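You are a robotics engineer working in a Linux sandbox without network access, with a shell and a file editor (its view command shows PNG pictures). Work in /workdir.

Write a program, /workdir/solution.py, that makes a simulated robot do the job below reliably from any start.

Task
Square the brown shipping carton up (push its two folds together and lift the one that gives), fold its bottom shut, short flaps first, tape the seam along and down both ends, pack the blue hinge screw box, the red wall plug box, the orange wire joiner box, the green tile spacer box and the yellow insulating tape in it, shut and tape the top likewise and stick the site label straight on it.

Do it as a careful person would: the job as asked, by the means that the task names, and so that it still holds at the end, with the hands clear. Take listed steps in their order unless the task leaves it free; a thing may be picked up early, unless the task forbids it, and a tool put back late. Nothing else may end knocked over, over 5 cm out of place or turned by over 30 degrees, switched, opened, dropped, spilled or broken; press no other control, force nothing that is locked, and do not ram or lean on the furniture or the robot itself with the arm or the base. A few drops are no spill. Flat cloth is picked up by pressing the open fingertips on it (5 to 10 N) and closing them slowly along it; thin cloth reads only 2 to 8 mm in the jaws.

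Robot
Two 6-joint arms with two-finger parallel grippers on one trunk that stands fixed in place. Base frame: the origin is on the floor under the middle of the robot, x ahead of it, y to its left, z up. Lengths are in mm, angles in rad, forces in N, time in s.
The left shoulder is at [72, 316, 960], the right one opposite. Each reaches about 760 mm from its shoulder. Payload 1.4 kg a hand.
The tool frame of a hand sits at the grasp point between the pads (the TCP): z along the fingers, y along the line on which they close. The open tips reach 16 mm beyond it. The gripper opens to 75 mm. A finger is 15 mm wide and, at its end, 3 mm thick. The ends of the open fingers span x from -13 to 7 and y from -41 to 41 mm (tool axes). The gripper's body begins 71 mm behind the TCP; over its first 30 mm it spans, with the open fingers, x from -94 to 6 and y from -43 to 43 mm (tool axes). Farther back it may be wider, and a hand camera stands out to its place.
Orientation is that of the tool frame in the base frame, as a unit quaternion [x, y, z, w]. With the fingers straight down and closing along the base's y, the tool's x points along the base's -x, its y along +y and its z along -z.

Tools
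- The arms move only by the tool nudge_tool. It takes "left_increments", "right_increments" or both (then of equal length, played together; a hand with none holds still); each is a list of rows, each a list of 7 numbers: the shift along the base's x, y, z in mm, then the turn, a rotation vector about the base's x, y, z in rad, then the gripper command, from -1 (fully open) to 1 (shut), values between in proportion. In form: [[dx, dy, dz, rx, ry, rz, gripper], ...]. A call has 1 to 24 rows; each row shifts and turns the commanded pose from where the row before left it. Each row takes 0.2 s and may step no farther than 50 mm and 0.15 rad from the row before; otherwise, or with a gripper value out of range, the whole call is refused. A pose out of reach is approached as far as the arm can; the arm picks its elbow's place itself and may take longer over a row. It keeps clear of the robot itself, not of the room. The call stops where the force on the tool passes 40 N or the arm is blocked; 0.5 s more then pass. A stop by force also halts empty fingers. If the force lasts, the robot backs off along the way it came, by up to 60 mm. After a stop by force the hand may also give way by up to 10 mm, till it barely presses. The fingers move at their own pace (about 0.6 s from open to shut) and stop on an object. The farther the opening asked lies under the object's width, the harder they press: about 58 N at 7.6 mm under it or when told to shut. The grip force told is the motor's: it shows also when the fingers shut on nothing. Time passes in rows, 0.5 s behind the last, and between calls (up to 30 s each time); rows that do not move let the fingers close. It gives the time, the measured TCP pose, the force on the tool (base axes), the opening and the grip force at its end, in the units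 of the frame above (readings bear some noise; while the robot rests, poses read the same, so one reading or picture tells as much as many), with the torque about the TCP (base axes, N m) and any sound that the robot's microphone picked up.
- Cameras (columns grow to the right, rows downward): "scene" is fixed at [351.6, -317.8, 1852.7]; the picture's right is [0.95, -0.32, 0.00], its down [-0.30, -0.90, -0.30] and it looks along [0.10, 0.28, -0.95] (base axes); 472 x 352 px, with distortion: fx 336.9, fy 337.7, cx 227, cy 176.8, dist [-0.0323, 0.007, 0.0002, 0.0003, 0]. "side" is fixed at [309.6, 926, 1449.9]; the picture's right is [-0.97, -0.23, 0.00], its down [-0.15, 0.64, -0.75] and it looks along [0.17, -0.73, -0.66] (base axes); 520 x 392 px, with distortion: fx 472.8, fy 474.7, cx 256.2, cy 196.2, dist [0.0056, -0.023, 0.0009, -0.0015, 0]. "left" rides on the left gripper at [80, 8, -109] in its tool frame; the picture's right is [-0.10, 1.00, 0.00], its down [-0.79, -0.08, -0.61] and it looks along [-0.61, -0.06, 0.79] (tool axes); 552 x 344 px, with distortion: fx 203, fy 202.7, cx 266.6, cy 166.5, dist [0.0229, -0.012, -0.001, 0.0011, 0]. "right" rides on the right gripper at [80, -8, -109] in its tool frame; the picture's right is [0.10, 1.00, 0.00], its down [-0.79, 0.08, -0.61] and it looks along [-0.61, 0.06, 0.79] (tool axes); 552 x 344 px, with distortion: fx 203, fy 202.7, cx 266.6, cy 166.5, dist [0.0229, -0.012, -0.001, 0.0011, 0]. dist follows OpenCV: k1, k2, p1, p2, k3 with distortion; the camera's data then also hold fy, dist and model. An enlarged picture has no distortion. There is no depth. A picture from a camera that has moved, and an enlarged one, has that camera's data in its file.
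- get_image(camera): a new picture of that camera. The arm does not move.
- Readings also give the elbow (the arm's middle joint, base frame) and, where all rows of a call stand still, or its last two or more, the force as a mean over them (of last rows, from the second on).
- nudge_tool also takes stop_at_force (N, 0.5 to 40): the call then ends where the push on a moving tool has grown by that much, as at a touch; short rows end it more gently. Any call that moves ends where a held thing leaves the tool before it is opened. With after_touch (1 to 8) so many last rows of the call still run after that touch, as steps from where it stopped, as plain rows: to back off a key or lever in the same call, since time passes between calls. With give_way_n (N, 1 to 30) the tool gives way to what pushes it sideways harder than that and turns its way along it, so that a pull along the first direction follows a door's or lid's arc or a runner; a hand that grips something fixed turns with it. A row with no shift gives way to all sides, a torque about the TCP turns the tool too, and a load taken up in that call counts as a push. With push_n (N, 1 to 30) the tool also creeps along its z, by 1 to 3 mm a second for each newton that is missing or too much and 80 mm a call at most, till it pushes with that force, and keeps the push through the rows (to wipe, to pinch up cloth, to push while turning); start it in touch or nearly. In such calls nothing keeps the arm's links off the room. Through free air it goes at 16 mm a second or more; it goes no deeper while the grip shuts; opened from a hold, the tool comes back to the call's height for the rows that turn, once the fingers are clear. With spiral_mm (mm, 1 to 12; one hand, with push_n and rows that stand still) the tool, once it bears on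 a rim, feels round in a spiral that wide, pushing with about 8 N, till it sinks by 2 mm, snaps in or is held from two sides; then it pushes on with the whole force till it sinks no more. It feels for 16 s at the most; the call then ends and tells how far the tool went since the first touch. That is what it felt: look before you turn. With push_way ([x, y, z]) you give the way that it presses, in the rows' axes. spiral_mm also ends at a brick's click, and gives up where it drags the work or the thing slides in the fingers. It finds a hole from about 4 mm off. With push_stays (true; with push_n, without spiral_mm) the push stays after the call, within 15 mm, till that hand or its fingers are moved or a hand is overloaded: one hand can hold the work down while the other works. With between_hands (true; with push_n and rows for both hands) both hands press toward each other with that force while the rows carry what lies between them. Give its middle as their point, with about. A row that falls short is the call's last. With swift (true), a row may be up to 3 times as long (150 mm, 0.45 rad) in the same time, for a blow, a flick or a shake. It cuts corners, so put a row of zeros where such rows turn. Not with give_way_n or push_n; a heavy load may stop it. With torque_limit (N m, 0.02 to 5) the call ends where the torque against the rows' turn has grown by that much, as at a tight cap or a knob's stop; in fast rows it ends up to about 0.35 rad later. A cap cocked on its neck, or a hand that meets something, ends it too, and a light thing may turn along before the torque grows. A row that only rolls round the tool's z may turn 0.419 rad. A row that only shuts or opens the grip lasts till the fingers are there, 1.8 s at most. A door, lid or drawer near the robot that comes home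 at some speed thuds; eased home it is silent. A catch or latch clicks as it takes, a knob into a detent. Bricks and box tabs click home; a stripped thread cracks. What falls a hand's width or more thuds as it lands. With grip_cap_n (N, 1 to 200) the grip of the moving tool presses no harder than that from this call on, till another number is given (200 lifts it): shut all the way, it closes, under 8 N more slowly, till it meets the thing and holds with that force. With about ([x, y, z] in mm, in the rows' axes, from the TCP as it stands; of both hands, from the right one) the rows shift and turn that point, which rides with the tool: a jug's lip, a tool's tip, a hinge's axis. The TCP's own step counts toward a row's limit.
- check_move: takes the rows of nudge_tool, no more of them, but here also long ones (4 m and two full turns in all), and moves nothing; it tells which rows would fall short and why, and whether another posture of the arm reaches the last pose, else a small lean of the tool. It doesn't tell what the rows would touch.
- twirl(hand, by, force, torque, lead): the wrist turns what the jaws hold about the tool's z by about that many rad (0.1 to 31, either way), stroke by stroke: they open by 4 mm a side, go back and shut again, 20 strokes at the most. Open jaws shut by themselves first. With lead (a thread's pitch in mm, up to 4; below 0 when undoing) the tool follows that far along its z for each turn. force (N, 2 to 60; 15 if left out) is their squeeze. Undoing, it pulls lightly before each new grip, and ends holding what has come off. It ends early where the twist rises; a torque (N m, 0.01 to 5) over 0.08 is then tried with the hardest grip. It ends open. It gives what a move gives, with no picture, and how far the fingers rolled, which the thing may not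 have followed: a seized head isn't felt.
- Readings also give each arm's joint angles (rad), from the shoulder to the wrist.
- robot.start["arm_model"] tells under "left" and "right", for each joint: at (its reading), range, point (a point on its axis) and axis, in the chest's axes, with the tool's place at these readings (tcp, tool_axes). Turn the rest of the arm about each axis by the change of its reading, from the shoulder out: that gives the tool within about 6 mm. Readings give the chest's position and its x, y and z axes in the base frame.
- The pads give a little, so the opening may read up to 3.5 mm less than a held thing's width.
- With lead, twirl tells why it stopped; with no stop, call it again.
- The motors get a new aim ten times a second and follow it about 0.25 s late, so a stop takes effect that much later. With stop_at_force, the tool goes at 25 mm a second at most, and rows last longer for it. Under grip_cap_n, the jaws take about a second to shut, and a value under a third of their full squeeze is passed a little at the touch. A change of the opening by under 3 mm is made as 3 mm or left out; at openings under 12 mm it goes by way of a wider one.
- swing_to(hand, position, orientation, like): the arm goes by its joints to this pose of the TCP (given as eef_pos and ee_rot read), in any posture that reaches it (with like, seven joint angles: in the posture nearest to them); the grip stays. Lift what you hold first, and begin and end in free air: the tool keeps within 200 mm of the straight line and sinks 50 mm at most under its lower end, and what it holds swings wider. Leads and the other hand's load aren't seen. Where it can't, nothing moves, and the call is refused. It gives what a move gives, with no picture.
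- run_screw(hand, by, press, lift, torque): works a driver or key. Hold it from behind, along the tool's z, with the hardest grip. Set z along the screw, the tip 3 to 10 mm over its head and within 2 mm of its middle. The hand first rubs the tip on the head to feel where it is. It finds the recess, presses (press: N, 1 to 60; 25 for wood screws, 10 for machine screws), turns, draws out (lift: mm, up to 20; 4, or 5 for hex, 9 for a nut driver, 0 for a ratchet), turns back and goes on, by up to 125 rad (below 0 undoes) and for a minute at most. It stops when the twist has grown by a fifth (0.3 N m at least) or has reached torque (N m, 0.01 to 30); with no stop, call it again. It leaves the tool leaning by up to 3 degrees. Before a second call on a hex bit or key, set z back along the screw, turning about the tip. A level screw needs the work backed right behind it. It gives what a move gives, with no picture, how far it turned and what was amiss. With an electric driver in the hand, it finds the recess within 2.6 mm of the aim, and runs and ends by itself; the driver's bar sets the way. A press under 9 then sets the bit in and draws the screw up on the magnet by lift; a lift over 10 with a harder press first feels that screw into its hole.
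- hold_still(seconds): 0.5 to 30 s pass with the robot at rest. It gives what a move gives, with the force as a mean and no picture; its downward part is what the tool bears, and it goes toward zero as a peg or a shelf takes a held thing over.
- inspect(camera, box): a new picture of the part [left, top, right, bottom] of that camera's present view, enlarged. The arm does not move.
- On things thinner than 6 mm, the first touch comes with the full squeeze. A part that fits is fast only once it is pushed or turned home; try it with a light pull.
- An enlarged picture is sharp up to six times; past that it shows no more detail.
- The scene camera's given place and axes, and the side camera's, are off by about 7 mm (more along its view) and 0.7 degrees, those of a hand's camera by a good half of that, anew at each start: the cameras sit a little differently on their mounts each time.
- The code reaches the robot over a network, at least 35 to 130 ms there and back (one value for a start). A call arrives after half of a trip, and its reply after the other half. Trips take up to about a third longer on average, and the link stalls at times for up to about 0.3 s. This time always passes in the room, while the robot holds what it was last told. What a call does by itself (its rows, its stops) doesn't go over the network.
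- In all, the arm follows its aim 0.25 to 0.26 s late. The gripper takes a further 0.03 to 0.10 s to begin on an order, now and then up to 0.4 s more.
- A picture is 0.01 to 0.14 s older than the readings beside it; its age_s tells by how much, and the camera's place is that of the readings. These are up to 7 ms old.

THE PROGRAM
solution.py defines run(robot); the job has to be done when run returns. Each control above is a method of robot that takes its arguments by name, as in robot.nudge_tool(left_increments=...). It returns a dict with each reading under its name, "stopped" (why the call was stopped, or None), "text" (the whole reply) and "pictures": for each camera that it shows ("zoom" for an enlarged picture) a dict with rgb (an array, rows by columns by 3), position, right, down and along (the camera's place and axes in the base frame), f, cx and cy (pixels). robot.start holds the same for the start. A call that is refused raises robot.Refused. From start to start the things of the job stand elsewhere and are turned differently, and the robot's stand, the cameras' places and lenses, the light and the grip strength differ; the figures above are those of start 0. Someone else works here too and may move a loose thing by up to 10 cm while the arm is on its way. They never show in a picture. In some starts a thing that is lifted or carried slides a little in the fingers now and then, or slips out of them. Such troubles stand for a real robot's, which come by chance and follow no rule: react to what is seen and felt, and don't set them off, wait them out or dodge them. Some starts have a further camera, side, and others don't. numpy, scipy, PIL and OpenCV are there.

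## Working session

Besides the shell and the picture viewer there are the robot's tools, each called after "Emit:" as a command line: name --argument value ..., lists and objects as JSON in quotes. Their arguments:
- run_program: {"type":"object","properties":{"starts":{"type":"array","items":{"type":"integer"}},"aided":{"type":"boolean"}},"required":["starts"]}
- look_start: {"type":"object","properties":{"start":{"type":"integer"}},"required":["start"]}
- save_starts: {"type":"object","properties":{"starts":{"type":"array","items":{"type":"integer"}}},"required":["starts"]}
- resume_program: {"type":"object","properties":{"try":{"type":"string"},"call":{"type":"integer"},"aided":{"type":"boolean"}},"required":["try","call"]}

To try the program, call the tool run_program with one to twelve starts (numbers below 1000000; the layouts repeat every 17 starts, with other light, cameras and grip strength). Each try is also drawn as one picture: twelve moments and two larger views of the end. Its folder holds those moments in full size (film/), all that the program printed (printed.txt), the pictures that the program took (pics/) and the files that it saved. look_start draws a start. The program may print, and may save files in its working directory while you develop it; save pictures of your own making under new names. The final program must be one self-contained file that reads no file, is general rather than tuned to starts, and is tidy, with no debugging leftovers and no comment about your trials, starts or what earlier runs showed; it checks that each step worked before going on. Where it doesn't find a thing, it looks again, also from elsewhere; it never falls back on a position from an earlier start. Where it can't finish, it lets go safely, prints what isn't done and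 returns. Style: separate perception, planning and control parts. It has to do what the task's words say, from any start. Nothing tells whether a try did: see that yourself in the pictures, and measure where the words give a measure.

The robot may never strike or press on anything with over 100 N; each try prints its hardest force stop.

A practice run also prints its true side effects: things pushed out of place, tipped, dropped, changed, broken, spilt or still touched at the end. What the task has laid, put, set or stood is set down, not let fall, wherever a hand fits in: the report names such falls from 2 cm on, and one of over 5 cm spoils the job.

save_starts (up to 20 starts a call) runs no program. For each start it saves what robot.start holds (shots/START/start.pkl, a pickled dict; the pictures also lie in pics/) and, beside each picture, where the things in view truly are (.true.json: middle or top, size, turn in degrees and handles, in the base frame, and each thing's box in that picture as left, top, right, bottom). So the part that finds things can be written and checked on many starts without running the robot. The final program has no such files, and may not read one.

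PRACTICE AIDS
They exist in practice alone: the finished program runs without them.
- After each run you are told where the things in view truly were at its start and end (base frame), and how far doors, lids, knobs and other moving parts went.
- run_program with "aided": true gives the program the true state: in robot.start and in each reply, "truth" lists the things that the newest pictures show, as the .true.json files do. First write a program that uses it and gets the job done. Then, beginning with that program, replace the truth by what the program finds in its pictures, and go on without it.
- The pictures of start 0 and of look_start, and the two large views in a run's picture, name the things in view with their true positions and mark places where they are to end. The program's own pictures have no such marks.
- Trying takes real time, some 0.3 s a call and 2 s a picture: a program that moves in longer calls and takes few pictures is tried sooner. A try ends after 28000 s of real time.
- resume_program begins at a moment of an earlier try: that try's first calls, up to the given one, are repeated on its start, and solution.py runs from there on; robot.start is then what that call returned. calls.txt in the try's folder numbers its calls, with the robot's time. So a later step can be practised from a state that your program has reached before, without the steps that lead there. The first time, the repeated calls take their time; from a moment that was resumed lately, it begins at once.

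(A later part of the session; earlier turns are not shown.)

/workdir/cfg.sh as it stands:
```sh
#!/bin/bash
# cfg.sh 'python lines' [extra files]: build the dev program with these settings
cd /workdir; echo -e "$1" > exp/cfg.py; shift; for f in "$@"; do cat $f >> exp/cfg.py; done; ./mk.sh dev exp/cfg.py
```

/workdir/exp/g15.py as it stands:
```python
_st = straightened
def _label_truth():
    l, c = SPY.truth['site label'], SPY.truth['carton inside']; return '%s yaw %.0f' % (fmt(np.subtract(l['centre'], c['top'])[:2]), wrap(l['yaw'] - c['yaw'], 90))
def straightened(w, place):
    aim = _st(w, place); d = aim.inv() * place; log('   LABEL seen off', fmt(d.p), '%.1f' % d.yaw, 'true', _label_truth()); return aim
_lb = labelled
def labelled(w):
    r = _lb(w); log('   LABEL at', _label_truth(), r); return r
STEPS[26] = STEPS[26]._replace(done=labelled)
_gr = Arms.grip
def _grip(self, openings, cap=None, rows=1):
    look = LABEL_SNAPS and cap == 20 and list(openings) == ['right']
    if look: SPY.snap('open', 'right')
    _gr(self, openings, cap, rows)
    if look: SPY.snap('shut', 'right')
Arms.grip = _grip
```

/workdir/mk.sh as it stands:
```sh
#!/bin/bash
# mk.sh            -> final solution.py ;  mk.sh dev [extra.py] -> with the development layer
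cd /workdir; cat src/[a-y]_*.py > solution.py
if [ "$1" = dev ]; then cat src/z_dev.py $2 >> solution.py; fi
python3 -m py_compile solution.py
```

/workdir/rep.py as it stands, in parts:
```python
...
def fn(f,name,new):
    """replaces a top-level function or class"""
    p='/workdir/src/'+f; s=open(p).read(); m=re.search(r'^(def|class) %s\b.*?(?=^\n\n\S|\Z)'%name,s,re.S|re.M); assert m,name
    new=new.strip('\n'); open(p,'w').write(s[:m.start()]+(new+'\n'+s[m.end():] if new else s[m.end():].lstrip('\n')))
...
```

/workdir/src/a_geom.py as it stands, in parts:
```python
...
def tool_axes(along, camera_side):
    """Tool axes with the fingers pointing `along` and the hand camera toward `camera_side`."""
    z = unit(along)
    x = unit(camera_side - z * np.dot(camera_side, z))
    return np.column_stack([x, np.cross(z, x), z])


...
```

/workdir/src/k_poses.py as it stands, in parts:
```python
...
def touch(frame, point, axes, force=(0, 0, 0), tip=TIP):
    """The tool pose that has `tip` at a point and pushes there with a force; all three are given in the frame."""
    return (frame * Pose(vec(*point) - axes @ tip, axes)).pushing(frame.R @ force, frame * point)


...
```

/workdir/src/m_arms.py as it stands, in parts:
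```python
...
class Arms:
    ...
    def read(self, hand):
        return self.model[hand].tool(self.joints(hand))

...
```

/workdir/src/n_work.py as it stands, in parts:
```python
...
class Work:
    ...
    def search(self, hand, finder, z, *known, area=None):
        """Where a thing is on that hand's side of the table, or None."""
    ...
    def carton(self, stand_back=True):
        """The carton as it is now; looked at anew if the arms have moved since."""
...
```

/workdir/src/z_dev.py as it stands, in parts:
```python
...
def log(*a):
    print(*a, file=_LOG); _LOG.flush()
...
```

```bash
cd /workdir && sed -n 22,108p runs/095_start78/log.txt | cut -c1-175 | grep -v "recover\|wait:"; sed -n '/^def slide_flat_carton/,/^def squared/p' src/p_steps.py; sed -n '/^def flat_site/,/^def on_top_flap/p' src/k_poses.py
```

```text
   THINGS blu (2 -0 0) -1, red (2 1 0) 1, ora (3 1 0) -1, gre (1 0 0) -0, yel (3 1 0) 86, gun (1 4 0) -0.8, label (-3 3 0) -1.7 | carton L(435 -18) y-9.5 s-88 (0 0 0 0) TRUE L
== 1 sliding the flat carton within reach (resume at 61, t=72)
#63 slide_flat_carton:3 L(87 499 1012) e(-3 -7 1) F(1 0 -0) w0.0 R(86 -495 1012) e(-3 11 1) F(0 0 1) w0.0
#65 slide_flat_carton:5 L(454 58 785) e(11 26 10) F(-4 2 -1) w0.0
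#67 slide_flat_carton:5 L(444 32 779) e(1 0 4) F(-3 1 1) w0.0
#69 slide_flat_carton:5 R(408 -195 780) e(3 0 2) F(-2 -0 0) w0.0
#71 slide_flat_carton:7 L(443 32 751) e(-0 1 1) F(-0 2 8) w0.0 R(406 -194 756) e(1 1 3) F(1 1 8) w0.0
#73 slide_flat_carton:9 L(461 64 752) e(2 3 2) F(-0 -3 7) w0.0 R(464 -167 756) e(5 2 3) F(-0 -2 9) w0.0 | L(454 3) y-2.0 s-88 (0 0 0 -0)
#75 slide_flat_carton:10 L(458 62 776) e(-1 1 -4) F(0 -0 0) w0.0 R(458 -169 779) e(-1 -0 -4) F(-2 -1 0) w0.0
#77 carton:4 R(286 -506 1058) e(1 0 -4) F(-1 1 -3) w0.0
#79 carton:4 L(289 508 1061) e(2 -0 -2) F(2 2 2) w0.0
   SEEN L(453 4) y-2.9 s-88 (0 0 0 0)  TRUE L(454 3) y-2.0 s-88 (0 0 0 -0) fits (1.13 1.22 1.18 1.18) 4 1.22
== 2 squaring the carton up (resume at 79, t=106)
#82 square_up:10 R(413 -216 776) e(1 -2 1) F(-1 -0 -0) w0.0
#84 square_up:11 L(302 -12 766) e(-0 1 1) F(-0 0 1) w0.0
#86 square_up:12 R(407 -218 751) e(-6 -4 -2) F(-2 -0 4) w0.0 | L(454 3) y-3.0 s-88 (0 0 0 0) tilt2
#87 pin_lower_layer:4 w0.0 CHECK left hand would fall short: row 4, 5, 6, 7, 8 (row 4: the arm would meet the robot's body; short by 4.0 mm and 0.0 rad; no clear posture reach
#88 pin_lower_layer:4 L(303 -12 752) e(-2 2 12) F(-1 0 0) w0.0
#90 pin_lower_layer:7 L(303 -12 753) e(-2 2 -4) F(-0 -1 0) w0.0
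#92 pin_lower_layer:8 L(304 -14 758) e(-2 1 -3) F(-0 -1 -1) w0.0
#94 pin_lower_layer:8 L(305 -14 758) e(-2 0 -2) F(0 -0 -0) w0.0
#96 pin_lower_layer:8 L(305 -14 758) e(-2 -0 -0) F(0 -0 0) w0.0
#98 pin_lower_layer:9 L(331 -14 760) e(-1 1 1) F(-1 2 1) w0.0
#100 pin_lower_layer:11 L(329 -15 754) e(-1 -0 -2) F(-1 0 9) w0.0 | L(454 3) y-3.0 s-88 (-0 0 0 0) tilt2
#102 square_up:14 R(408 -296 751) e(0 -1 1) F(1 -1 -0) w0.0 | L(454 3) y-3.0 s-88 (-0 0 0 0)
#104 square_up:15 R(409 -284 743) e(1 0 2) F(-2 -4 -0) w0.0
#106 square_up:21 R(417 -107 899) e(-7 -113 62) F(2 1 -0) w0.0 | L(453 21) y2.0 s-88 (0 0 0 -0)
#108 square_up:21 R(422 9 840) e(-2 2 3) F(-1 -1 1) w0.0
#111 square_up:23 R(416 -153 885) e(0 2 -2) F(-1 0 0) w0.0
#113 square_up:24 L(304 -15 784) e(1 -2 -1) F(0 -2 -2) w0.0 R(413 -196 912) e(-2 -0 -6) F(-1 -1 -1) w0.0
#115 carton:4 R(286 -507 1059) e(1 -1 -3) F(2 0 1) w0.0
#117 carton:4 L(334 428 1057) e(47 -80 -5) F(1 0 2) w0.0
#119 carton:4 L(287 506 1061) e(-0 -2 -1) F(-0 -1 -1) w0.0
   SEEN L(453 21) y2.0 s-88 (0 0 0 0)  TRUE L(453 21) y2.0 s-88 (0 0 0 -0) fits (0.70 0.65 1.06 1.16) 4 1.16
== 2 squaring the carton up (resume at 119, t=158)
#122 square_up:10 R(432 -200 777) e(2 -1 2) F(-2 0 -0) w0.0
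#124 square_up:11 L(304 -11 765) e(0 -2 -0) F(1 -2 -2) w0.0
#126 square_up:12 R(425 -203 751) e(-5 -3 -2) F(-0 -0 5) w0.0 | L(453 21) y2.0 s-88 (0 0 0 0) tilt2
#127 pin_lower_layer:4 w0.0 CHECK left hand would fall short: row 6, 7, 8 (row 6: the arm would meet the robot's body; short by 4.0 mm and 0.0 rad; no clear posture reaches th
#128 pin_lower_layer:4 L(304 -11 747) e(-2 -2 7) F(-0 -1 0) w0.0
#130 pin_lower_layer:7 L(304 -8 751) e(-1 1 -2) F(1 -2 -2) w0.0
#132 pin_lower_layer:8 L(305 -9 752) e(-1 1 -2) F(-1 -1 -3) w0.0
#134 pin_lower_layer:9 L(329 -7 757) e(-3 2 3) F(-2 1 0) w0.0 | L(458 20) y1.0 s-88 (-0 0 0 0) tilt2
#136 pin_lower_layer:11 L(327 -7 753) e(-2 1 2) F(-2 2 10) w0.0
#138 square_up:14 R(435 -279 753) e(2 1 3) F(-2 1 1) w0.0 | L(458 20) y1.0 s-88 (-0 0 0 0)
#140 square_up:15 R(432 -258 743) e(-1 12 2) F(-1 0 0) w0.0 | L(461 33) y0.0 s-88 (0 0 0 0)
#142 square_up:21 R(425 -92 899) e(2 -113 62) F(-2 -1 0) w0.0 | L(462 42) y-1.0 s-88 (-0 0 0 0)
#144 square_up:21 R(421 24 841) e(-2 3 4) F(-2 -2 0) w0.0
#147 square_up:23 R(426 -138 887) e(-2 3 -0) F(-1 -0 0) w0.0
#149 square_up:24 L(305 -12 785) e(1 -3 0) F(1 -1 -1) w0.0 R(426 -179 914) e(-2 1 -4) F(1 -0 -0) w0.0 | L(463 42) y-1.0 s-88 (0 -0 0 0)
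#151 carton:4 R(286 -507 1061) e(2 -1 -1) F(-1 1 -2) w0.0
#153 carton:4 L(303 488 1053) e(17 -21 -10) F(-0 -1 -1) w0.0
#155 carton:4 L(286 509 1062) e(-1 0 -1) F(1 0 -2) w0.0
   SEEN L(462 42) y-1.2 s-88 (0 0 0 0)  TRUE L(463 42) y-1.0 s-88 (0 -0 0 0) fits (0.63 0.58 1.06 1.14) 4 1.14
== 2 squaring the carton up (resume at 155, t=209)
#158 slide_flat_carton:5 L(464 91 779) e(1 -1 5) F(1 -0 1) w0.0
#160 slide_flat_carton:5 R(460 -136 781) e(2 1 3) F(1 0 1) w0.0
#162 slide_flat_carton:7 L(463 91 752) e(-1 -1 2) F(1 -0 6) w0.0 R(458 -136 755) e(-1 1 2) F(-2 -1 10) w0.0
#164 slide_flat_carton:9 L(454 57 752) e(-5 -4 2) F(2 3 7) w0.0 R(461 -170 755) e(2 -1 2) F(1 3 7) w0.0 | L(458 12) y2.0 s-88 (0 -0 0 0)
#166 slide_flat_carton:10 L(458 58 779) e(-1 -3 -1) F(1 -1 -0) w0.0 R(457 -169 780) e(-2 0 -3) F(0 1 -1) w0.0
#168 carton:4 R(285 -505 1058) e(0 2 -4) F(0 1 -1) w0.0
#170 carton:4 L(290 506 1065) e(3 -3 2) F(1 -0 -1) w0.0
   SEEN L(457 12) y1.4 s-88 (0 0 0 0)  TRUE L(458 12) y2.0 s-88 (0 -0 0 0) fits (1.13 1.14) 2 1.14
#173 square_up:10 R(434 -210 775) e(1 -2 -0) F(-3 0 2) w0.0
#175 square_up:11 L(311 -20 770) e(3 -4 5) F(-0 1 1) w0.0
#177 square_up:12 R(426 -212 751) e(-7 -3 -2) F(-1 -1 6) w0.0 | L(458 11) y2.0 s-88 (0 -0 0 0) tilt2
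#178 pin_lower_layer:4 w0.0 CHECK left hand would fall short: row 8 (row 8: the arm would meet the robot's body; short by 4.0 mm and 0.0 rad; no clear posture reaches the last
#179 pin_lower_layer:4 L(308 -17 742) e(-2 -1 2) F(-1 1 1) w0.0
#181 pin_lower_layer:7 L(310 -15 746) e(0 1 -1) F(0 2 0) w0.0
#183 pin_lower_layer:8 L(310 -17 747) e(0 0 -1) F(-0 0 -1) w0.0
#185 pin_lower_layer:8 L(310 -18 748) e(1 -1 1) F(1 -0 -1) w0.0
#187 pin_lower_layer:8 L(310 -16 746) e(0 -0 0) F(0 -1 -1) w0.0
#189 pin_lower_layer:9 L(332 -13 749) e(-4 2 3) F(-2 2 1) w0.0 | L(461 11) y1.0 s-88 (-0 -0 0 0) tilt2
#191 pin_lower_layer:11 L(330 -14 745) e(-2 1 0) F(-1 0 9) w0.0
#193 square_up:14 R(436 -291 753) e(1 -2 3) F(0 -0 1) w0.0 | L(461 11) y1.0 s-88 (-0 -0 0 0)
#195 square_up:15 R(435 -278 742) e(0 0 1) F(1 -5 3) w0.0
#197 square_up:21 R(431 -108 895) e(4 -120 57) F(-1 -2 -1) w0.0 | L(460 19) y3.0 s-1 (-0 -0 0 0)
#199 square_up:21 R(426 1 851) e(-1 -11 13) F(-2 -7 7) w0.0 | L(460 19) y3.0 s45 (-0 -0 2 0)
#202 square_up:23 R(429 -148 886) e(-3 1 -2) F(-2 1 -1) w0.0 | L(460 20) y3.0 s-1 (-0 -0 1 0)
#204 square_up:24 L(309 -19 786) e(1 -2 1) F(2 -0 -2) w0.0 R(430 -189 913) e(-1 0 -5) F(0 0 0) w0.0 | L(460 20) y3.0 s-2 (-0 -0 1 0)
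#206 carton:4 R(285 -508 1065) e(0 -2 3) F(-1 0 -1) w0.0
#208 carton:4 L(306 487 1054) e(19 -21 -9) F(0 -0 0) w0.0
#210 carton:4 L(287 507 1065) e(0 -1 2) F(-2 -1 -3) w0.0
   SEEN L(459 15) y2.3 s0 (0 0 0 0)  TRUE L(460 20) y3.0 s-2 (-0 -0 1 0) fits (1.20 1.10 0.70 0.60) 4 1.20
def slide_flat_carton(w):
    arms, carton = w.arms, w.carton()
    target = flat_site(w.room, w.arms.model)
    arms.grip(dict.fromkeys(HANDS, 0))
    for hand in HANDS:
        w.travel(hand, on_flat_carton(carton, hand, 25))
    w.expect(target)
    arms.move({hand: on_flat_carton(carton, hand, 0, -7 * Z).touch_first() for hand in HANDS}, step=10)
    drag = {hand: target.ground.R.T @ unit(on_flat_carton(target, hand, 0).p - on_flat_carton(carton, hand, 0).p) for hand in HANDS}
    arms.move({hand: on_flat_carton(target, hand, 0, 3.5 * drag[hand] - 7 * Z) for hand in HANDS}, step=10)
    arms.move({hand: [on_flat_carton(target, hand, 0, -3 * Z), on_flat_carton(target, hand, 30)] for hand in HANDS}, step=12)
    w.suppose(target)


def flat_carton_placed(w):
    return w.carton().shear != FLAT or flat_site(w.room, w.arms.model) == w.room.carton


SLIDING = Step('sliding the flat carton within reach', slide_flat_carton, flat_carton_placed)


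def pin_lower_layer(w, carton, press):
    """Slips the left fingertips in between the two layers of flaps and presses the lower one on the table."""
    arms, ground = w.arms, carton.ground.inv()
    for rise in (5.0, 6.5, 3.8, 8.0):
        arms.go('left', [wedge(carton, -148, 12), wedge(carton, -148, 0, -2.5 * Z)], step=5)
        table = (ground * arms.tip('left'))[2]
        entry = wedge(carton, -148, table + rise)
        arms.go('left', entry)
        arms.settle('left', entry, 0.7)
        arms.shift('left', 26 * carton.ground.R[:, 0], step=4)
        x = (ground * arms.tip('left'))[0]
        arms.go('left', wedge(carton, x, table + CARD, vec(1, 0, -press)), step=5)
        x, _, z = ground * arms.tip('left')
        if x > -131 and 0 < z - table < 7:
            return
        arms.go('left', [wedge(carton, x, z + 1), wedge(carton, -150, z + 1)], step=10)
    raise Trouble('the fingertips do not get in between the layers of the flat carton')


def square_up(w):
    """Holds the lower layer, pushes the right fold toward the left one and lifts it, well past square, so that it stays."""
    arms, press = w.arms, np.clip(6 + 2 * w.attempt, 8, 14)
    if w.attempt > 1:
        w.try_out(SLIDING)
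    carton = w.carton()
    start = carton.shear - FLAT
    arms.grip(dict.fromkeys(HANDS, 0))
    w.expect(*(carton.but(shear=shear) for shear in (0, -25, -50)))
    if start < 10:
        w.travel('right', at_right_fold(carton, -220, 35))
        w.travel('left', wedge(carton, -150, 25))
        arms.go('right', at_right_fold(carton, -220, 13, -6 * Z), step=6)
        pin_lower_layer(w, carton, press)
        arms.go('right', [at_right_fold(carton, y, z) for y, z in ((-220, 40), (-301, 40), (-301, 10))])
        arms.go('right', [at_right_fold(carton, -300, 0, -Z), at_right_fold(carton, -290, 1, 3 * Y)], step=5)
    else:
        w.travel('left', wedge(carton, -118, 22))
        arms.go('left', wedge(carton, -118, CARD, vec(1, 0, -8)), step=6)
        w.travel('right', raising_wall(carton, start).moved(-25 * Y))
    angles = [angle for angle in (8, 15, 25, 40, 55, 70, 90, 105, 120, 130, 140) if angle > start]
    arms.go('right', [raising_wall(carton, angle, vec(0, 2, 1) if angle < 100 else Y) for angle in angles], step=12)
    arms.wait(4)
    arms.go('right', [raising_wall(carton, angle) for angle in (125, 110, 90, 75)], step=15)
    arms.move({'right': raising_wall(carton, 75).moved(vec(0, -40, 30)), 'left': [wedge(carton, -122, 14), wedge(carton, -150, 45)]})
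    w.suppose(carton.but(shear=0))


def squared(w):
def flat_site(room, arms):
    """Where to square the flat carton up: within both arms' reach, clear of the other things, and little moved."""
    now, boxes = room.carton, room.boxes(without=('carton',))
    everything, fixtures = Obstacles(boxes), Obstacles(room.boxes(without=('carton', *GOODS)))
    left, right = (Space(arms[hand], hand_balls(0), boxes) for hand in HANDS)
    rim = [(x, y, 12) for x, y in ((-137, -290), (137, -290), (137, 130), (-137, 130))]
    outline = np.vstack([beads(a, b, 4, 15) for a, b in zip(rim, rim[1:] + rim[:1])])

    def cost(carton):
        sliding = [(placed(outline, now.ground.blend(carton.ground, t)), 15 * t - 5) for t in (0.5, 1)]
        fixed, loose = (max(0, max(wanted - things.clearance(balls) for balls, wanted in sliding)) for things in (fixtures, everything))
        eases = (left.ease(wedge(carton, -150, 20), 14), left.ease(before_top_flap(carton.but(shear=0).pose), 6),
                 right.ease(at_right_fold(carton, -301, 10), 6))
        return 5 * fixed + loose + 4 * (26 - sum(eases)) + 0.5 * abs(carton.x - 485) + 0.2 * abs(carton.y - SITE[1]) + 2 * abs(carton.yaw)

    best = min((now.but(x=x, y=y, yaw=yaw) for x in range(445, 516, 14) for y in range(-45, 130, 14) for yaw in (-8, 0, 8)), key=cost)
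    near = norm(np.subtract(best[:2], now[:2])) < 16 and abs(best.yaw - now.yaw) < 5
    return now if near or cost(now) < cost(best) + 30 else best


def on_flat_carton(carton, hand, height, force=(0, 0, 0)):
    """A fingertip on one of the flat carton's two upper panels."""
    spot = vec(0, 50, 10) if hand == 'left' else vec(0, -180, 13)
    return touch(carton.ground, spot + height * Z, heading(72, -25 * SIDE[hand]), force)


def wedge(carton, x, z, force=(0, 0, 0)):
    """The left fingertips, pointing in between the flat carton's two layers of flaps."""
    return touch(carton.ground, (x, -25, z), tool_axes((1, 0, -1.1), Y), force)


def at_right_fold(carton, y, z, force=(0, 0, 0), lean=0.2):
    return touch(carton.ground, (-30, y, z), tool_axes((0.1, lean, -1), -X), force)


def raising_wall(carton, angle, force=(0, 0, 0)):
    """The right fingertips behind the right wall, which has been raised by that angle."""
    y, z = -120 + min(angle, 90) / 15 - 155 * cos(angle) - 6 * sin(angle), 155 * sin(angle) - 2
    return at_right_fold(carton, y, z, force, lean=0.2 + min(angle, 100) / 180)


def on_top_flap(K, bend):
```

```bash
cd /workdir && python3 - <<'E'
import glob,re
rows=[]
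for f in sorted(glob.glob('runs/0[789]*/log.txt')):
    L=open(f).read().split('\n'); blocks=[];cur=None;last=''
    for l in L:
        if 'SEEN' in l and cur is None: last=l
        if l.startswith('== '):
            cur=[last] if l.startswith('== 2 ') else None
            if cur is not None: blocks.append(cur)
        elif cur is not None:
            cur.append(l)
            if 'SEEN' in l: last=l
    for k,b in enumerate(blocks):
        m=re.search(r'TRUE L\((\d+) (-?\d+)\) y(\S+) s(\S+)',b[0]); e=[x for x in b[1:] if 'SEEN' in x]
        if not m or not e: continue
        s=re.search(r'TRUE .\(.*?\) y\S+ s(\S+)',e[-1]).group(1)
        chk=[re.search(r'short: row (\d+)',x).group(1) for x in b if 'CHECK' in x and 'pin_lower' in x]
        z=[re.search(r'L\(\S+ \S+ (\d+)\)',x).group(1) for x in b if re.search(r'pin_lower_layer:(4|11) L',x)]
        if chk or abs(float(s))>6: rows.append('%s try%d at %s %s y%s s%s -> s%s chk%s z%s'%(f[5:16],k,*m.groups(),s,chk,z))
        else: rows.append(None)
print(len(rows),sum(r is None for r in rows)); print('\n'.join(r for r in rows if r))
E
grep -n "TRUNK" src/*.py | cut -c1-220; sed -n '/^def arm_balls/,/^$/p;/^def hand_balls/,/^$/p' src/b_robot.py
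```

```text
102 79
076_start10 try0 at 461 22 y-1.0 s-88 -> s-2 chk['8'] z['743', '747']
077_start2/ try0 at 457 33 y0.0 s-88 -> s-88 chk['6', '4'] z['748', '747', '748', '755']
078_start27 try0 at 464 26 y-1.0 s-88 -> s-2 chk['7'] z['742', '746']
078_start30 try0 at 481 24 y-2.0 s-88 -> s-88 chk[] z['744', '748']
081_start43 try0 at 480 49 y0.0 s-88 -> s-88 chk[] z['742', '745']
081_start44 try0 at 459 18 y-2.0 s-88 -> s-2 chk['6'] z['748', '749']
084_start34 try1 at 531 122 y-2.0 s-88 -> s-88 chk[] z['743', '748']
084_start34 try2 at 546 141 y-5.0 s-88 -> s-88 chk[] z['743', '747']
084_start34 try3 at 562 156 y-9.0 s-88 -> s-8 chk[] z['744', '748']
084_start52 try0 at 492 38 y-2.0 s-88 -> s-88 chk[] z['744', '748']
084_start53 try0 at 457 32 y0.0 s-88 -> s-88 chk['5', '4'] z['750', '749', '749', '755']
084_start53 try1 at 467 51 y-2.0 s-88 -> s-2 chk['8'] z['744', '749']
085_start54 try0 at 484 0 y1.0 s-88 -> s-88 chk[] z['741', '746']
085_start55 try0 at 498 117 y7.0 s-88 -> s-15 chk[] z['744', '749']
085_start57 try0 at 482 64 y1.0 s-88 -> s-88 chk[] z['743', '748']
085_start61 try0 at 460 7 y-1.0 s-88 -> s-2 chk['8'] z['741', '745']
090_start69 try0 at 488 49 y-1.0 s-88 -> s-88 chk[] z['744', '748']
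090_start70 try0 at 459 29 y-1.0 s-88 -> s-88 chk['5'] z['751', '757']
090_start70 try1 at 468 45 y-4.0 s-88 -> s-2 chk['7'] z['746', '750']
095_start78 try0 at 454 3 y-2.0 s-88 -> s-88 chk['4'] z['752', '754']
095_start78 try1 at 453 21 y2.0 s-88 -> s-88 chk['6'] z['747', '753']
095_start78 try2 at 463 42 y-1.0 s-88 -> s-2 chk['8'] z['742', '745']
095_start87 try0 at 456 30 y-1.0 s-88 -> s-2 chk['5'] z['749', '752']
src/b_robot.py:18:TRUNK = [Box(Pose((70, 0, 833)), (190, 870, 66)), Box(Pose((20, 0, 1100)), (80, 40, 500)),
src/j_route.py:32:        self.obstacles, self.trunk = Obstacles(list(boxes) + [TABLE]), Obstacles(TRUNK)
def hand_balls(width):
    """Balls that outline the hand in its tool frame, at an opening in whole mm."""
    parts = []
    for s in (-1, 1):
        inner, outer = s * (width / 2 + 1.5), s * (width / 2 + 25)
        for tip, root in (((4, inner, 14), (4, inner, -68)), ((4, inner, 14), (4, outer, -60)),
                          ((-9, inner, 14), (-25, inner, -22)), ((-25, inner, -22), (-88, inner, -66)),
                          ((-9, inner, 14), (-40, outer, -62)), ((4, outer, -62), (-88, outer, -66))):
            parts.append(beads(tip, root, 1.5, 9))
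        parts += [beads((-4, s * 33, -84), (-84, s * 33, -84), 12, 16)]
    parts += [beads((x, -17, -84), (x, 17, -84), 12, 17) for x in (-4, -84)]
    parts += [beads((-44, 0, -110), (-44, 0, -166), 33, 20), beads((0, 0, -135), (80, 0, -130), 8, 12),
              beads((88, -8, -124), (88, 8, -124), 20, 16)]
    return np.vstack(parts)

def arm_balls(hand, q, outline):
    """Balls round the arm's links and round the hand, whose outline is given in the tool frame."""
    (_, shoulder, elbow, pitch, wrist, _), axes, tool = ideal_arm(hand, q)
    motor = wrist + 55 * SIDE[hand] * axes[4]
    bracket = elbow + 60 * exp_rot(-(math.pi / 2 - FOREARM_BEND) * axes[2]) @ unit(pitch - elbow)
    links = ((0.7 * shoulder + 0.3 * elbow, elbow, 46, 45), (elbow, bracket, 56, 30), (bracket, pitch, 56, 40), (elbow, pitch, 50, 60),
             (pitch, motor, 40, 35), (wrist, motor, 36, 30))
    return np.vstack([placed(outline, tool)] + [beads(*link) for link in links])
```

```bash
cd /workdir && python3 - <<'E'
from rep import *
fn('k_poses.py','wedge','''
def wedge(carton, x, z, force=(0, 0, 0)):
    """The left fingertips, pointing in between the flat carton's two layers of flaps; steeper where the robot's trunk is near."""
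    return touch(carton.ground, (x, -25, z), tool_axes((1, 0, -np.interp(carton.x, (450, 480), (1.45, 1.1))), Y), force)
''')
E
export OMP_NUM_THREADS=1; ./mk.sh && ./dry.py 2 10 -m 0 | grep -v "^2[0-9] \|^1[0-9] " | tail; ./cfg.sh "INJECT=lambda w: False\nLABEL_SNAPS=False\nLAST_STEP=3" exp/g13.py exp/g15.py
```

```text
2 pin_lower_layer:4 lo L2:0
2 pin_lower_layer:7 lo L2:3
3 stand_up:12 lm3 L10:-10
9 fold_long_flaps:10 rc L2:-8 L10:-8
9 fold_long_flaps:34 lc L2:-13 L10:-13
9 fold_long_flaps:35 lc L2:-13 L10:-13
calls/robot s/cpu 2:316/778/36 10:324/797/36
```

Emit:
resume_program --try "095_start78" --call 79 --aided true

```text
start 78: the program ran to its end; ended at 243 s after 101 calls; force stops 0; side effects: none; picture: runs/097_start78/film.png
truly, at the start (base frame, mm): blue hinge screw box middle [531.0, 406.0, 759.0], turned 177.0 degrees; brown shipping carton inside top [391.0, -12.0, 828.0], turned -99.0 degrees; red wall plug box middle [316.0, 202.0, 760.0], turned -4.0 degrees; orange wire joiner box middle [426.0, 370.0, 758.0], turned 85.0 degrees; green tile spacer box middle [559.0, 227.0, 757.0], turned 108.0 degrees; yellow insulating tape middle [271.0, 311.0, 749.0], turned -108.0 degrees; site label middle [373.0, -534.0, 815.0], turned -115.0 degrees; brown shipping carton back bottom flap middle [316.0, -172.0, 752.0], turned to 0.0 degrees (shut 90.0, open 0.0); brown shipping carton front bottom flap middle [343.0, -4.0, 742.0], turned to 0.0 degrees (shut 90.0, open 0.0); brown shipping carton right bottom flap middle [314.0, -207.0, 745.0], turned to -0.0 degrees (shut 90.0, open 0.0); brown shipping carton back wall middle [409.0, -186.0, 752.0], turned to 178.0 degrees (shut 90.0, open 0.0); brown shipping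 carton left bottom flap middle [352.0, 30.0, 749.0], turned to 0.0 degrees (shut 90.0, open 0.0); brown shipping carton right wall middle [403.0, -221.0, 745.0], turned to 2.0 degrees (shut 90.0, open 0.0); brown shipping carton left wall middle [441.0, 16.0, 749.0], turned to 2.0 degrees (shut 90.0, open 0.0); brown shipping carton back top flap middle [501.0, -201.0, 752.0], turned to 0.0 degrees (shut 90.0, open 0.0); brown shipping carton front top flap middle [528.0, -33.0, 742.0], turned to 0.0 degrees (shut 90.0, open 0.0)
truly, at the end (base frame, mm): brown shipping carton middle [349.0, 2.0, 876.0], turned -90.0 degrees; blue hinge screw box middle [531.0, 406.0, 759.0], turned 177.0 degrees; brown shipping carton inside top [436.0, 1.0, 921.0], turned -90.0 degrees; red wall plug box middle [315.0, 224.0, 760.0], turned 5.0 degrees; orange wire joiner box middle [426.0, 370.0, 758.0], turned 85.0 degrees; green tile spacer box middle [561.0, 241.0, 757.0], turned 105.0 degrees; yellow insulating tape middle [271.0, 311.0, 749.0], turned -108.0 degrees; site label middle [373.0, -534.0, 815.0], turned -115.0 degrees; label feeder middle [397.0, -545.0, 777.0], turned -115.0 degrees; red tape gun middle [390.0, -395.0, 769.0], turned 0.0 degrees; brown shipping carton right bottom flap middle [435.0, -128.0, 966.0], turned to 0.2 degrees (shut 90.0, open 0.0); brown shipping carton left bottom flap middle [436.0, 115.0, 966.0], turned to 1.3 degrees (shut 90.0, open 0.0); brown shipping carton right wall middle [435.0, -128.0, 876.0], turned to 85.0 degrees (shut 90.0, open 0.0)
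truly, parts that move: brown shipping carton back bottom flap turns from 90 (shut) to 0 (open) degrees: 0 at the start, -13.3 to 2.1 on the way, 0.4 at the end; brown shipping carton front bottom flap turns from 90 (shut) to 0 (open) degrees: 0 at the start, -0.1 to 0.1 on the way, 0.1 at the end; brown shipping carton right bottom flap turns from 90 (shut) to 0 (open) degrees: -0 at the start, -0 to 0.4 on the way, 0.2 at the end; brown shipping carton back wall turns from 90 (shut) to 0 (open) degrees: 178 at the start, 45 to 178 on the way, 95 at the end; brown shipping carton left bottom flap turns from 90 (shut) to 0 (open) degrees: 0 at the start, 0 to 2.9 on the way, 1.3 at the end; brown shipping carton right wall turns from 90 (shut) to 0 (open) degrees: 2 at the start, 2 to 135 on the way, 85 at the end; brown shipping carton left wall turns from 90 (shut) to 0 (open) degrees: 2 at the start, 2 to 135 on the way, 85 at the end; brown shipping carton back top flap turns from 90 (shut) to 0 (open) degrees: 0 at the start, 0 to 0.4 on the way, 0.4 at the end
reached the end, cpu 6
```

Emit:
resume_program --try "095_start87" --call 81 --aided true

```text
start 87: the program ran to its end; ended at 198 s after 61 calls; force stops 0; side effects: none; picture: runs/098_start87/film.png
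truly, at the start (base frame, mm): brown shipping carton middle [465.0, 7.0, 742.0], turned -100.0 degrees; blue hinge screw box middle [431.0, 344.0, 759.0], turned 139.0 degrees; brown shipping carton inside top [421.0, 15.0, 828.0], turned -100.0 degrees; red wall plug box middle [298.0, 207.0, 760.0], turned 111.0 degrees; orange wire joiner box middle [410.0, 226.0, 758.0], turned 11.0 degrees; green tile spacer box middle [541.0, 203.0, 757.0], turned -175.0 degrees; yellow insulating tape middle [597.0, 290.0, 749.0], turned 1.0 degrees; site label middle [363.0, -529.0, 815.0], turned -84.0 degrees; brown shipping carton back bottom flap middle [343.0, -143.0, 752.0], turned to 0.0 degrees (shut 90.0, open 0.0); brown shipping carton right bottom flap middle [340.0, -179.0, 745.0], turned to -0.0 degrees (shut 90.0, open 0.0); brown shipping carton front bottom flap middle [373.0, 24.0, 742.0], turned to 0.0 degrees (shut 90.0, open 0.0); brown shipping carton left bottom flap middle [383.0, 58.0, 749.0], turned to 0.0 degrees (shut 90.0, open 0.0); brown shipping carton back wall middle [435.0, -160.0, 752.0], turned to 178.0 degrees (shut 90.0, open 0.0); brown shipping carton right wall middle [429.0, -195.0, 745.0], turned to 2.0 degrees (shut 90.0, open 0.0); brown shipping carton left wall middle [471.0, 42.0, 749.0], turned to 2.0 degrees (shut 90.0, open 0.0); brown shipping carton back top flap middle [527.0, -177.0, 752.0], turned to 0.0 degrees (shut 90.0, open 0.0)
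truly, at the end (base frame, mm): brown shipping carton middle [350.0, 4.0, 876.0], turned -90.0 degrees; blue hinge screw box middle [431.0, 344.0, 759.0], turned 139.0 degrees; brown shipping carton inside top [436.0, 5.0, 921.0], turned -90.0 degrees; red wall plug box middle [290.0, 221.0, 760.0], turned 119.0 degrees; orange wire joiner box middle [410.0, 227.0, 758.0], turned 9.0 degrees; green tile spacer box middle [543.0, 221.0, 757.0], turned 178.0 degrees; yellow insulating tape middle [597.0, 290.0, 749.0], turned 1.0 degrees; site label middle [363.0, -529.0, 815.0], turned -84.0 degrees; label feeder middle [389.0, -526.0, 777.0], turned -84.0 degrees; red tape gun middle [428.0, -359.0, 769.0], turned -7.0 degrees; brown shipping carton right bottom flap middle [436.0, -126.0, 966.0], turned to 0.0 degrees (shut 90.0, open 0.0); brown shipping carton left bottom flap middle [436.0, 117.0, 966.0], turned to 1.3 degrees (shut 90.0, open 0.0); brown shipping carton right wall middle [436.0, -126.0, 876.0], turned to 84.3 degrees (shut 90.0, open 0.0)
truly, parts that move: brown shipping carton back bottom flap turns from 90 (shut) to 0 (open) degrees: 0 at the start, -15 to 0.1 on the way, -0.7 at the end; brown shipping carton right bottom flap turns from 90 (shut) to 0 (open) degrees: -0 at the start, -0 to -0 on the way, 0 at the end; brown shipping carton front bottom flap turns from 90 (shut) to 0 (open) degrees: 0 at the start, -0.1 to 0.2 on the way, 0.2 at the end; brown shipping carton left bottom flap turns from 90 (shut) to 0 (open) degrees: 0 at the start, 0 to 1.8 on the way, 1.3 at the end; brown shipping carton back wall turns from 90 (shut) to 0 (open) degrees: 178 at the start, 45 to 178 on the way, 95.7 at the end; brown shipping carton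 right wall turns from 90 (shut) to 0 (open) degrees: 2 at the start, 2 to 135 on the way, 84.3 at the end; brown shipping carton left wall turns from 90 (shut) to 0 (open) degrees: 2 at the start, 2 to 88.9 on the way, 84.3 at the end; brown shipping carton back top flap turns from 90 (shut) to 0 (open) degrees: 0 at the start, 0 to 0.1 on the way, 0.1 at the end
reached the end, cpu 4
```

```bash
cd /workdir && for r in 097 098; do grep "^==\|CHECK\|pin_lower\|SEEN\|!!" runs/${r}_*/log.txt | cut -c1-130; done
```

```text
== 2 squaring the carton up (resume at 79, t=106)
#87 pin_lower_layer:4 L(301 -10 741) e(-3 4 1) F(-1 2 4) w0.0
#89 pin_lower_layer:7 L(303 -9 743) e(-2 4 -3) F(1 -1 -2) w0.0
#91 pin_lower_layer:8 L(304 -16 747) e(-2 2 -2) F(-1 1 -0) w0.0
#93 pin_lower_layer:8 L(306 -15 747) e(-0 0 -1) F(0 -1 -0) w0.0
#95 pin_lower_layer:8 L(304 -12 745) e(-1 1 -1) F(0 -1 -1) w0.0
#97 pin_lower_layer:9 L(326 -12 748) e(-5 3 2) F(-2 0 2) w0.0 | L(454 3) y-2.0 s-88 (-0 0 0 0)
#99 pin_lower_layer:11 L(324 -13 746) e(-2 1 1) F(-2 -2 10) w0.0
   SEEN L(460 27) y-3.7 s-88 (0 0 0 0)  TRUE L(454 3) y-2.0 s-88 (-0 0 0 0) fits (0.62 0.61 0.81 1.13) 4 1.13
   !! carton seen wrongly
== 2 squaring the carton up (resume at 118, t=158)
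#127 pin_lower_layer:4 L(307 14 741) e(-4 3 1) F(-1 1 5) w0.0
#129 pin_lower_layer:7 L(307 14 743) e(-4 2 -3) F(-0 0 -1) w0.0
#131 pin_lower_layer:8 L(311 10 747) e(-4 0 -2) F(2 -2 -1) w0.0
#133 pin_lower_layer:8 L(312 10 747) e(-3 -1 -1) F(1 -2 -1) w0.0
#135 pin_lower_layer:8 L(311 12 746) e(-2 0 -1) F(-1 2 0) w0.0
#137 pin_lower_layer:9 L(332 13 748) e(-8 2 1) F(-4 2 2) w0.0 | L(454 3) y-2.0 s-88 (-0 0 0 0)
#139 pin_lower_layer:11 L(330 12 746) e(-2 1 1) F(-1 0 9) w0.0
   SEEN L(461 34) y-1.5 s0 (0 0 0 0)  TRUE L(454 3) y-2.0 s-2 (-0 -1 1 0) fits (1.17 1.09 0.73 0.63) 4 1.17
   !! carton seen wrongly
== 3 standing it bottom up (resume at 156, t=210)
   SEEN S(434 -6) y-0.7 s-5 (0 1 1 1)  TRUE S(435 -5) y0.0 s-5 (0 0 1 0) fits (1.11 0.85) 2 1.11
== end (resume at 179)
== 2 squaring the carton up (resume at 81, t=110)
#89 pin_lower_layer:4 L(304 9 747) e(-3 1 7) F(-2 1 7) w0.0
#91 pin_lower_layer:7 L(305 11 749) e(-2 2 -3) F(1 -2 -1) w0.0
#93 pin_lower_layer:8 L(307 9 753) e(-2 3 -3) F(-0 0 -1) w0.0
#95 pin_lower_layer:8 L(308 7 754) e(-1 2 -1) F(0 1 0) w0.0
#97 pin_lower_layer:8 L(308 7 754) e(-0 -0 1) F(-0 0 1) w0.0
#99 pin_lower_layer:9 L(329 10 754) e(-5 4 1) F(-1 2 1) w0.0 | L(466 27) y-4.0 s-88 (-0 0 0 0) tilt2
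#101 pin_lower_layer:11 L(327 8 752) e(-2 0 1) F(-0 1 10) w0.0
   SEEN L(465 41) y-1.4 s-2 (0 0 0 0)  TRUE L(467 40) y-1.0 s-2 (-0 -0 1 0) fits (1.11 0.99 0.62 0.65) 4 1.11
== 3 standing it bottom up (resume at 118, t=164)
   SEEN S(430 -7) y0.0 s-6 (0 -1 -1 0)  TRUE S(436 -4) y0.0 s-6 (0 -1 1 0) fits (1.07 0.68) 2 1.07
== end (resume at 141)
```

```bash
cd /workdir && python3 - <<'E'
import glob,re
out=[]
for f in sorted(glob.glob('runs/0[89]*/log.txt')):
    L=open(f).read().split('\n'); blocks=[];cur=None;last=''
    for l in L:
        if 'SEEN' in l and cur is None: last=l
        if l.startswith('== '):
            cur=[last] if l.startswith('== 2 ') else None
            if cur is not None: blocks.append(cur)
        elif cur is not None:
            cur.append(l)
            if 'SEEN' in l: last=l
    for k,b in enumerate(blocks):
        m=re.search(r'SEEN L\((\d+) (-?\d+)\) y(\S+) .*TRUE L\((\d+) (-?\d+)\) y(\S+) s(\S+)',b[0]); e=[x for x in b[1:] if 'SEEN' in x]
        if not m or not e or any('CHECK' in x and 'pin' in x for x in b): continue
        s=re.search(r'TRUE .\((\S+) (\S+)\) y\S+ s(\S+)',e[-1])
        r=[x for x in b if re.search(r'square_up:\d+ R\(\d+ -[123]\d\d 7[34]\d\)',x)]
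        if not r: continue
        g=re.search(r'R\((.*?)\) e\((.*?)\) F\((.*?)\)',r[-1])
        p=[x for x in b if re.search(r'pin_lower_layer:11',x)]
        pf=re.search(r'F\((.*?)\)',p[-1]).group(1) if p else ''
        out.append((abs(float(s.group(3)))>20,'%s t%d err y %+d | R z%s e(%s) F(%s) pin F(%s) moved %d -> s%s'%(f[5:16],k,int(m[2])-int(m[5]),g[1].split()[2],g[2],g[3],pf,int(s[2])-int(m[5]),s[3])))
print('\n'.join(o[1] for o in out if o[0])); print(); print('\n'.join([o[1] for o in out if not o[0]][-28:]))
E
```

```text
081_start43 t0 err y +0 | R z744 e(0 -1 3) F(-0 -5 0) pin F(-1 0 7) moved 13 -> s-88
084_start34 t1 err y +0 | R z742 e(-1 2 1) F(-1 -3 0) pin F(0 0 8) moved 19 -> s-88
084_start34 t2 err y +0 | R z744 e(1 12 3) F(-4 -2 0) pin F(-2 -0 9) moved 15 -> s-88
084_start52 t0 err y +0 | R z745 e(3 0 4) F(-1 -3 1) pin F(-3 1 9) moved 7 -> s-88
085_start54 t0 err y +0 | R z744 e(1 0 3) F(4 -4 2) pin F(0 -1 8) moved 17 -> s-88
085_start57 t0 err y +3 | R z741 e(-1 1 0) F(-1 -4 0) pin F(-1 1 8) moved 15 -> s-88
090_start69 t0 err y +4 | R z744 e(-1 0 3) F(-2 -3 2) pin F(-2 -0 9) moved 13 -> s-88

085_start57 t1 err y +2 | R z741 e(-0 2 0) F(-4 -3 0) pin F(-1 0 7) moved 11 -> s-2
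085_start58 t0 err y +2 | R z742 e(-0 -0 1) F(-2 -4 2) pin F(-2 1 9) moved 10 -> s-2
085_start59 t0 err y -1 | R z742 e(-2 1 1) F(0 -4 2) pin F(-2 0 9) moved 11 -> s-2
085_start60 t0 err y -1 | R z743 e(-0 -1 2) F(-1 -3 1) pin F(-2 1 10) moved 12 -> s-2
085_start62 t0 err y +1 | R z742 e(1 0 1) F(-1 -3 2) pin F(-2 -1 7) moved 11 -> s-2
085_start63 t0 err y +0 | R z743 e(-2 2 2) F(-2 -3 2) pin F(-2 0 9) moved 17 -> s-2
085_start64 t0 err y +0 | R z742 e(-0 2 1) F(0 -3 2) pin F(-2 -1 9) moved 12 -> s-2
085_start65 t0 err y -1 | R z743 e(-0 1 2) F(-2 -2 0) pin F(-2 -0 10) moved 9 -> s-2
090_start66 t0 err y -1 | R z741 e(-0 1 -0) F(-0 -2 -1) pin F(-2 1 10) moved 7 -> s-2
090_start67 t1 err y -2 | R z744 e(-1 1 3) F(-1 -4 0) pin F(-3 2 10) moved 10 -> s-2
090_start69 t1 err y +4 | R z744 e(-0 0 3) F(-3 -3 2) pin F(-1 1 10) moved 16 -> s-2
090_start71 t0 err y +1 | R z744 e(1 -1 3) F(2 -5 3) pin F(-2 2 9) moved 11 -> s-2
090_start72 t0 err y +0 | R z743 e(-1 1 2) F(-0 -3 2) pin F(-3 -1 10) moved 10 -> s-2
090_start73 t0 err y -1 | R z741 e(-1 1 0) F(-0 -3 1) pin F(-2 -1 9) moved 11 -> s-1
090_start74 t0 err y +3 | R z743 e(-0 -1 2) F(-0 -3 1) pin F(-1 1 9) moved 15 -> s-2
090_start75 t0 err y +0 | R z742 e(-2 1 1) F(0 -3 -1) pin F(-2 1 10) moved 10 -> s-2
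090_start76 t0 err y -1 | R z743 e(1 1 2) F(3 -3 1) pin F(-2 -1 10) moved 12 -> s-1
090_start77 t0 err y +0 | R z742 e(-3 2 1) F(-3 -3 1) pin F(-2 -1 8) moved 13 -> s-1
095_start79 t0 err y +0 | R z742 e(-0 -0 1) F(2 -3 0) pin F(-1 -1 9) moved 8 -> s-2
095_start80 t0 err y +1 | R z743 e(2 0 2) F(0 -3 3) pin F(-3 2 9) moved 17 -> s-2
095_start81 t0 err y +0 | R z744 e(-1 0 3) F(2 -3 -0) pin F(-1 0 9) moved 12 -> s-2
095_start82 t0 err y +0 | R z742 e(-2 1 1) F(-1 -4 -0) pin F(-2 -0 9) moved 8 -> s-2
095_start83 t0 err y +1 | R z742 e(0 -1 1) F(0 -4 -0) pin F(-2 0 9) moved 11 -> s-2
095_start84 t0 err y -3 | R z743 e(-0 0 2) F(1 -3 3) pin F(-2 0 10) moved 8 -> s-1
095_start86 t0 err y +1 | R z743 e(-2 1 2) F(2 -4 2) pin F(-2 -1 8) moved 12 -> s-2
095_start88 t0 err y -2 | R z743 e(0 2 2) F(-1 -3 0) pin F(-2 -0 9) moved 11 -> s-2
095_start89 t0 err y +1 | R z743 e(-1 1 2) F(1 -4 1) pin F(-2 -1 10) moved 9 -> s-1
097_start78 t1 err y +24 | R z743 e(0 1 2) F(2 -4 1) pin F(-1 0 9) moved 0 -> s-2
```

```bash
cd /workdir && for f in runs/09[0-5]*/log.txt; do a=$(grep "LABEL seen" $f | tail -1 | sed 's/ *LABEL seen//'); b=$(grep "LABEL at.*True" $f | tail -1| sed 's/ *LABEL//'); [ -n "$a" ] && echo "$(echo $f | cut -c6-16) $a | $b"; done; sed -n '/^def label_place/,/^def on_label(/p' src/k_poses.py; sed -n '/^def labelled/,$p' src/p_steps.py; sed -n '/^def find_hanging_label/,/^$/p' src/e_find.py
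```

```text
090_start66  off (0 -1 0) -1.2 true (-39 7) yaw 0 |  at (-44 2) yaw 2 True
090_start68  off (0 3 0) -2.1 true (-45 5) yaw 2 |  at (-45 -1) yaw 5 True
090_start69  off (0 4 0) 0.8 true (-46 -3) yaw -2 |  at (-36 -7) yaw -3 True
090_start70  off (0 3 0) 3.4 true (-46 6) yaw 1 |  at (-42 1) yaw -2 True
090_start72  off (0 -1 0) -2.8 true (-39 8) yaw 0 |  at (-43 1) yaw 3 True
090_start73  off (0 1 0) 5.5 true (-40 -2) yaw 3 |  at (-40 -7) yaw -2 True
090_start75  off (0 2 0) 1.8 true (-44 2) yaw 2 |  at (-40 -2) yaw 0 True
090_start76  off (0 2 0) -3.0 true (-43 9) yaw 0 |  at (-42 2) yaw 4 True
090_start77  off (0 1 0) -2.5 true (-42 5) yaw 0 |  at (-42 -2) yaw 3 True
091_start71  off (0 0 0) -0.0 true (-38 1) yaw 1 |  at (-41 -5) yaw 1 True
095_start78  off (0 -4 0) 0.2 true (-37 2) yaw 2 |  at (-44 0) yaw 2 True
095_start79  off (0 0 0) -0.0 true (-44 7) yaw 5 |  at (-47 0) yaw 3 True
095_start80  off (0 3 0) -2.6 true (-41 6) yaw 1 |  at (-42 0) yaw 4 True
095_start81  off (0 2 0) -0.5 true (-42 3) yaw 5 |  at (-42 -1) yaw 5 True
095_start82  off (0 1 0) 1.9 true (-42 2) yaw 3 |  at (-43 -1) yaw 3 True
095_start83  off (0 -0 0) -1.3 true (-39 8) yaw 1 |  at (-42 2) yaw 2 True
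095_start84  off (0 -1 0) 0.7 true (-41 2) yaw 0 |  at (-45 -5) yaw 0 True
095_start86  off (0 -5 0) -5.3 true (-35 4) yaw -6 |  at (-39 0) yaw 0 True
095_start87  off (0 1 0) 0.1 true (-39 10) yaw 1 |  at (-40 3) yaw 2 True
095_start88  off (0 -4 0) -2.2 true (-36 -1) yaw -1 |  at (-42 -5) yaw 1 True
095_start89  off (0 -1 0) -1.2 true (-39 7) yaw -1 |  at (-41 3) yaw 1 True
def label_place(K):
    return K * level_pose(-41, 0, TOP, 90)


def on_label_end(label, x, z, azimuth, pitch=18.0, back=0.0):
    """The right hand's pinch on the label's free end."""
    return touch(label, (x, 0, z), heading(pitch, azimuth, 90), tip=vec(-3, 0, 16 + back))


def label_approach(space, feeder, place):
    """The pitch and the azimuth of the right hand that leave it room and reach at the feeder and at the carton."""
    def ease(way):
        pitch, azimuth = way
        poses = [on_label_end(feeder, LABEL_GRIP, z, azimuth, pitch, back) for z, back in ((0, 35), (0, 0), (110, 0))]
        poses += [on_label_end(place, x, z, azimuth, pitch) for x, z in ((-25, 102), (-40, 9), (-120, 40))]
        return min(space.ease(pose, 12) for pose in poses) - (pitch - 18) / 5 - abs(azimuth) / 20

    return max(itertools.product((18, 22, 26, 30, 35, 45), range(-40, 51, 10)), key=ease)


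def on_label(label, x, y, z, press=0.0):
def labelled(w):
    carton = w.carton()
    top = carton.pose * (lattice(2 * FLANK, 2 * END) + TOP * Z)
    found = find_label(Chart([w.see('left', top)], top.min(0)[:2] - 10, top.max(0)[:2] + 10, top[0, 2], step=1.0))
    if found.misfit > 2 * WELL_SEEN:
        return False
    require(abs(wrap(found.pose.yaw - label_place(carton.pose).yaw, 180)) < 10, 'the label is stuck on askew')
    return True
def find_hanging_label(chart, plane):
    """The label that hangs from the fingers, about in line with a frame at the height of its free end."""
    return best_of(chart.fit([(hanging_label(droop), p)], plane, [0])
                   for p in white_patches(chart, 0.6 * LABEL[0] * LABEL[1]) for droop in range(25, 90, 10))
```

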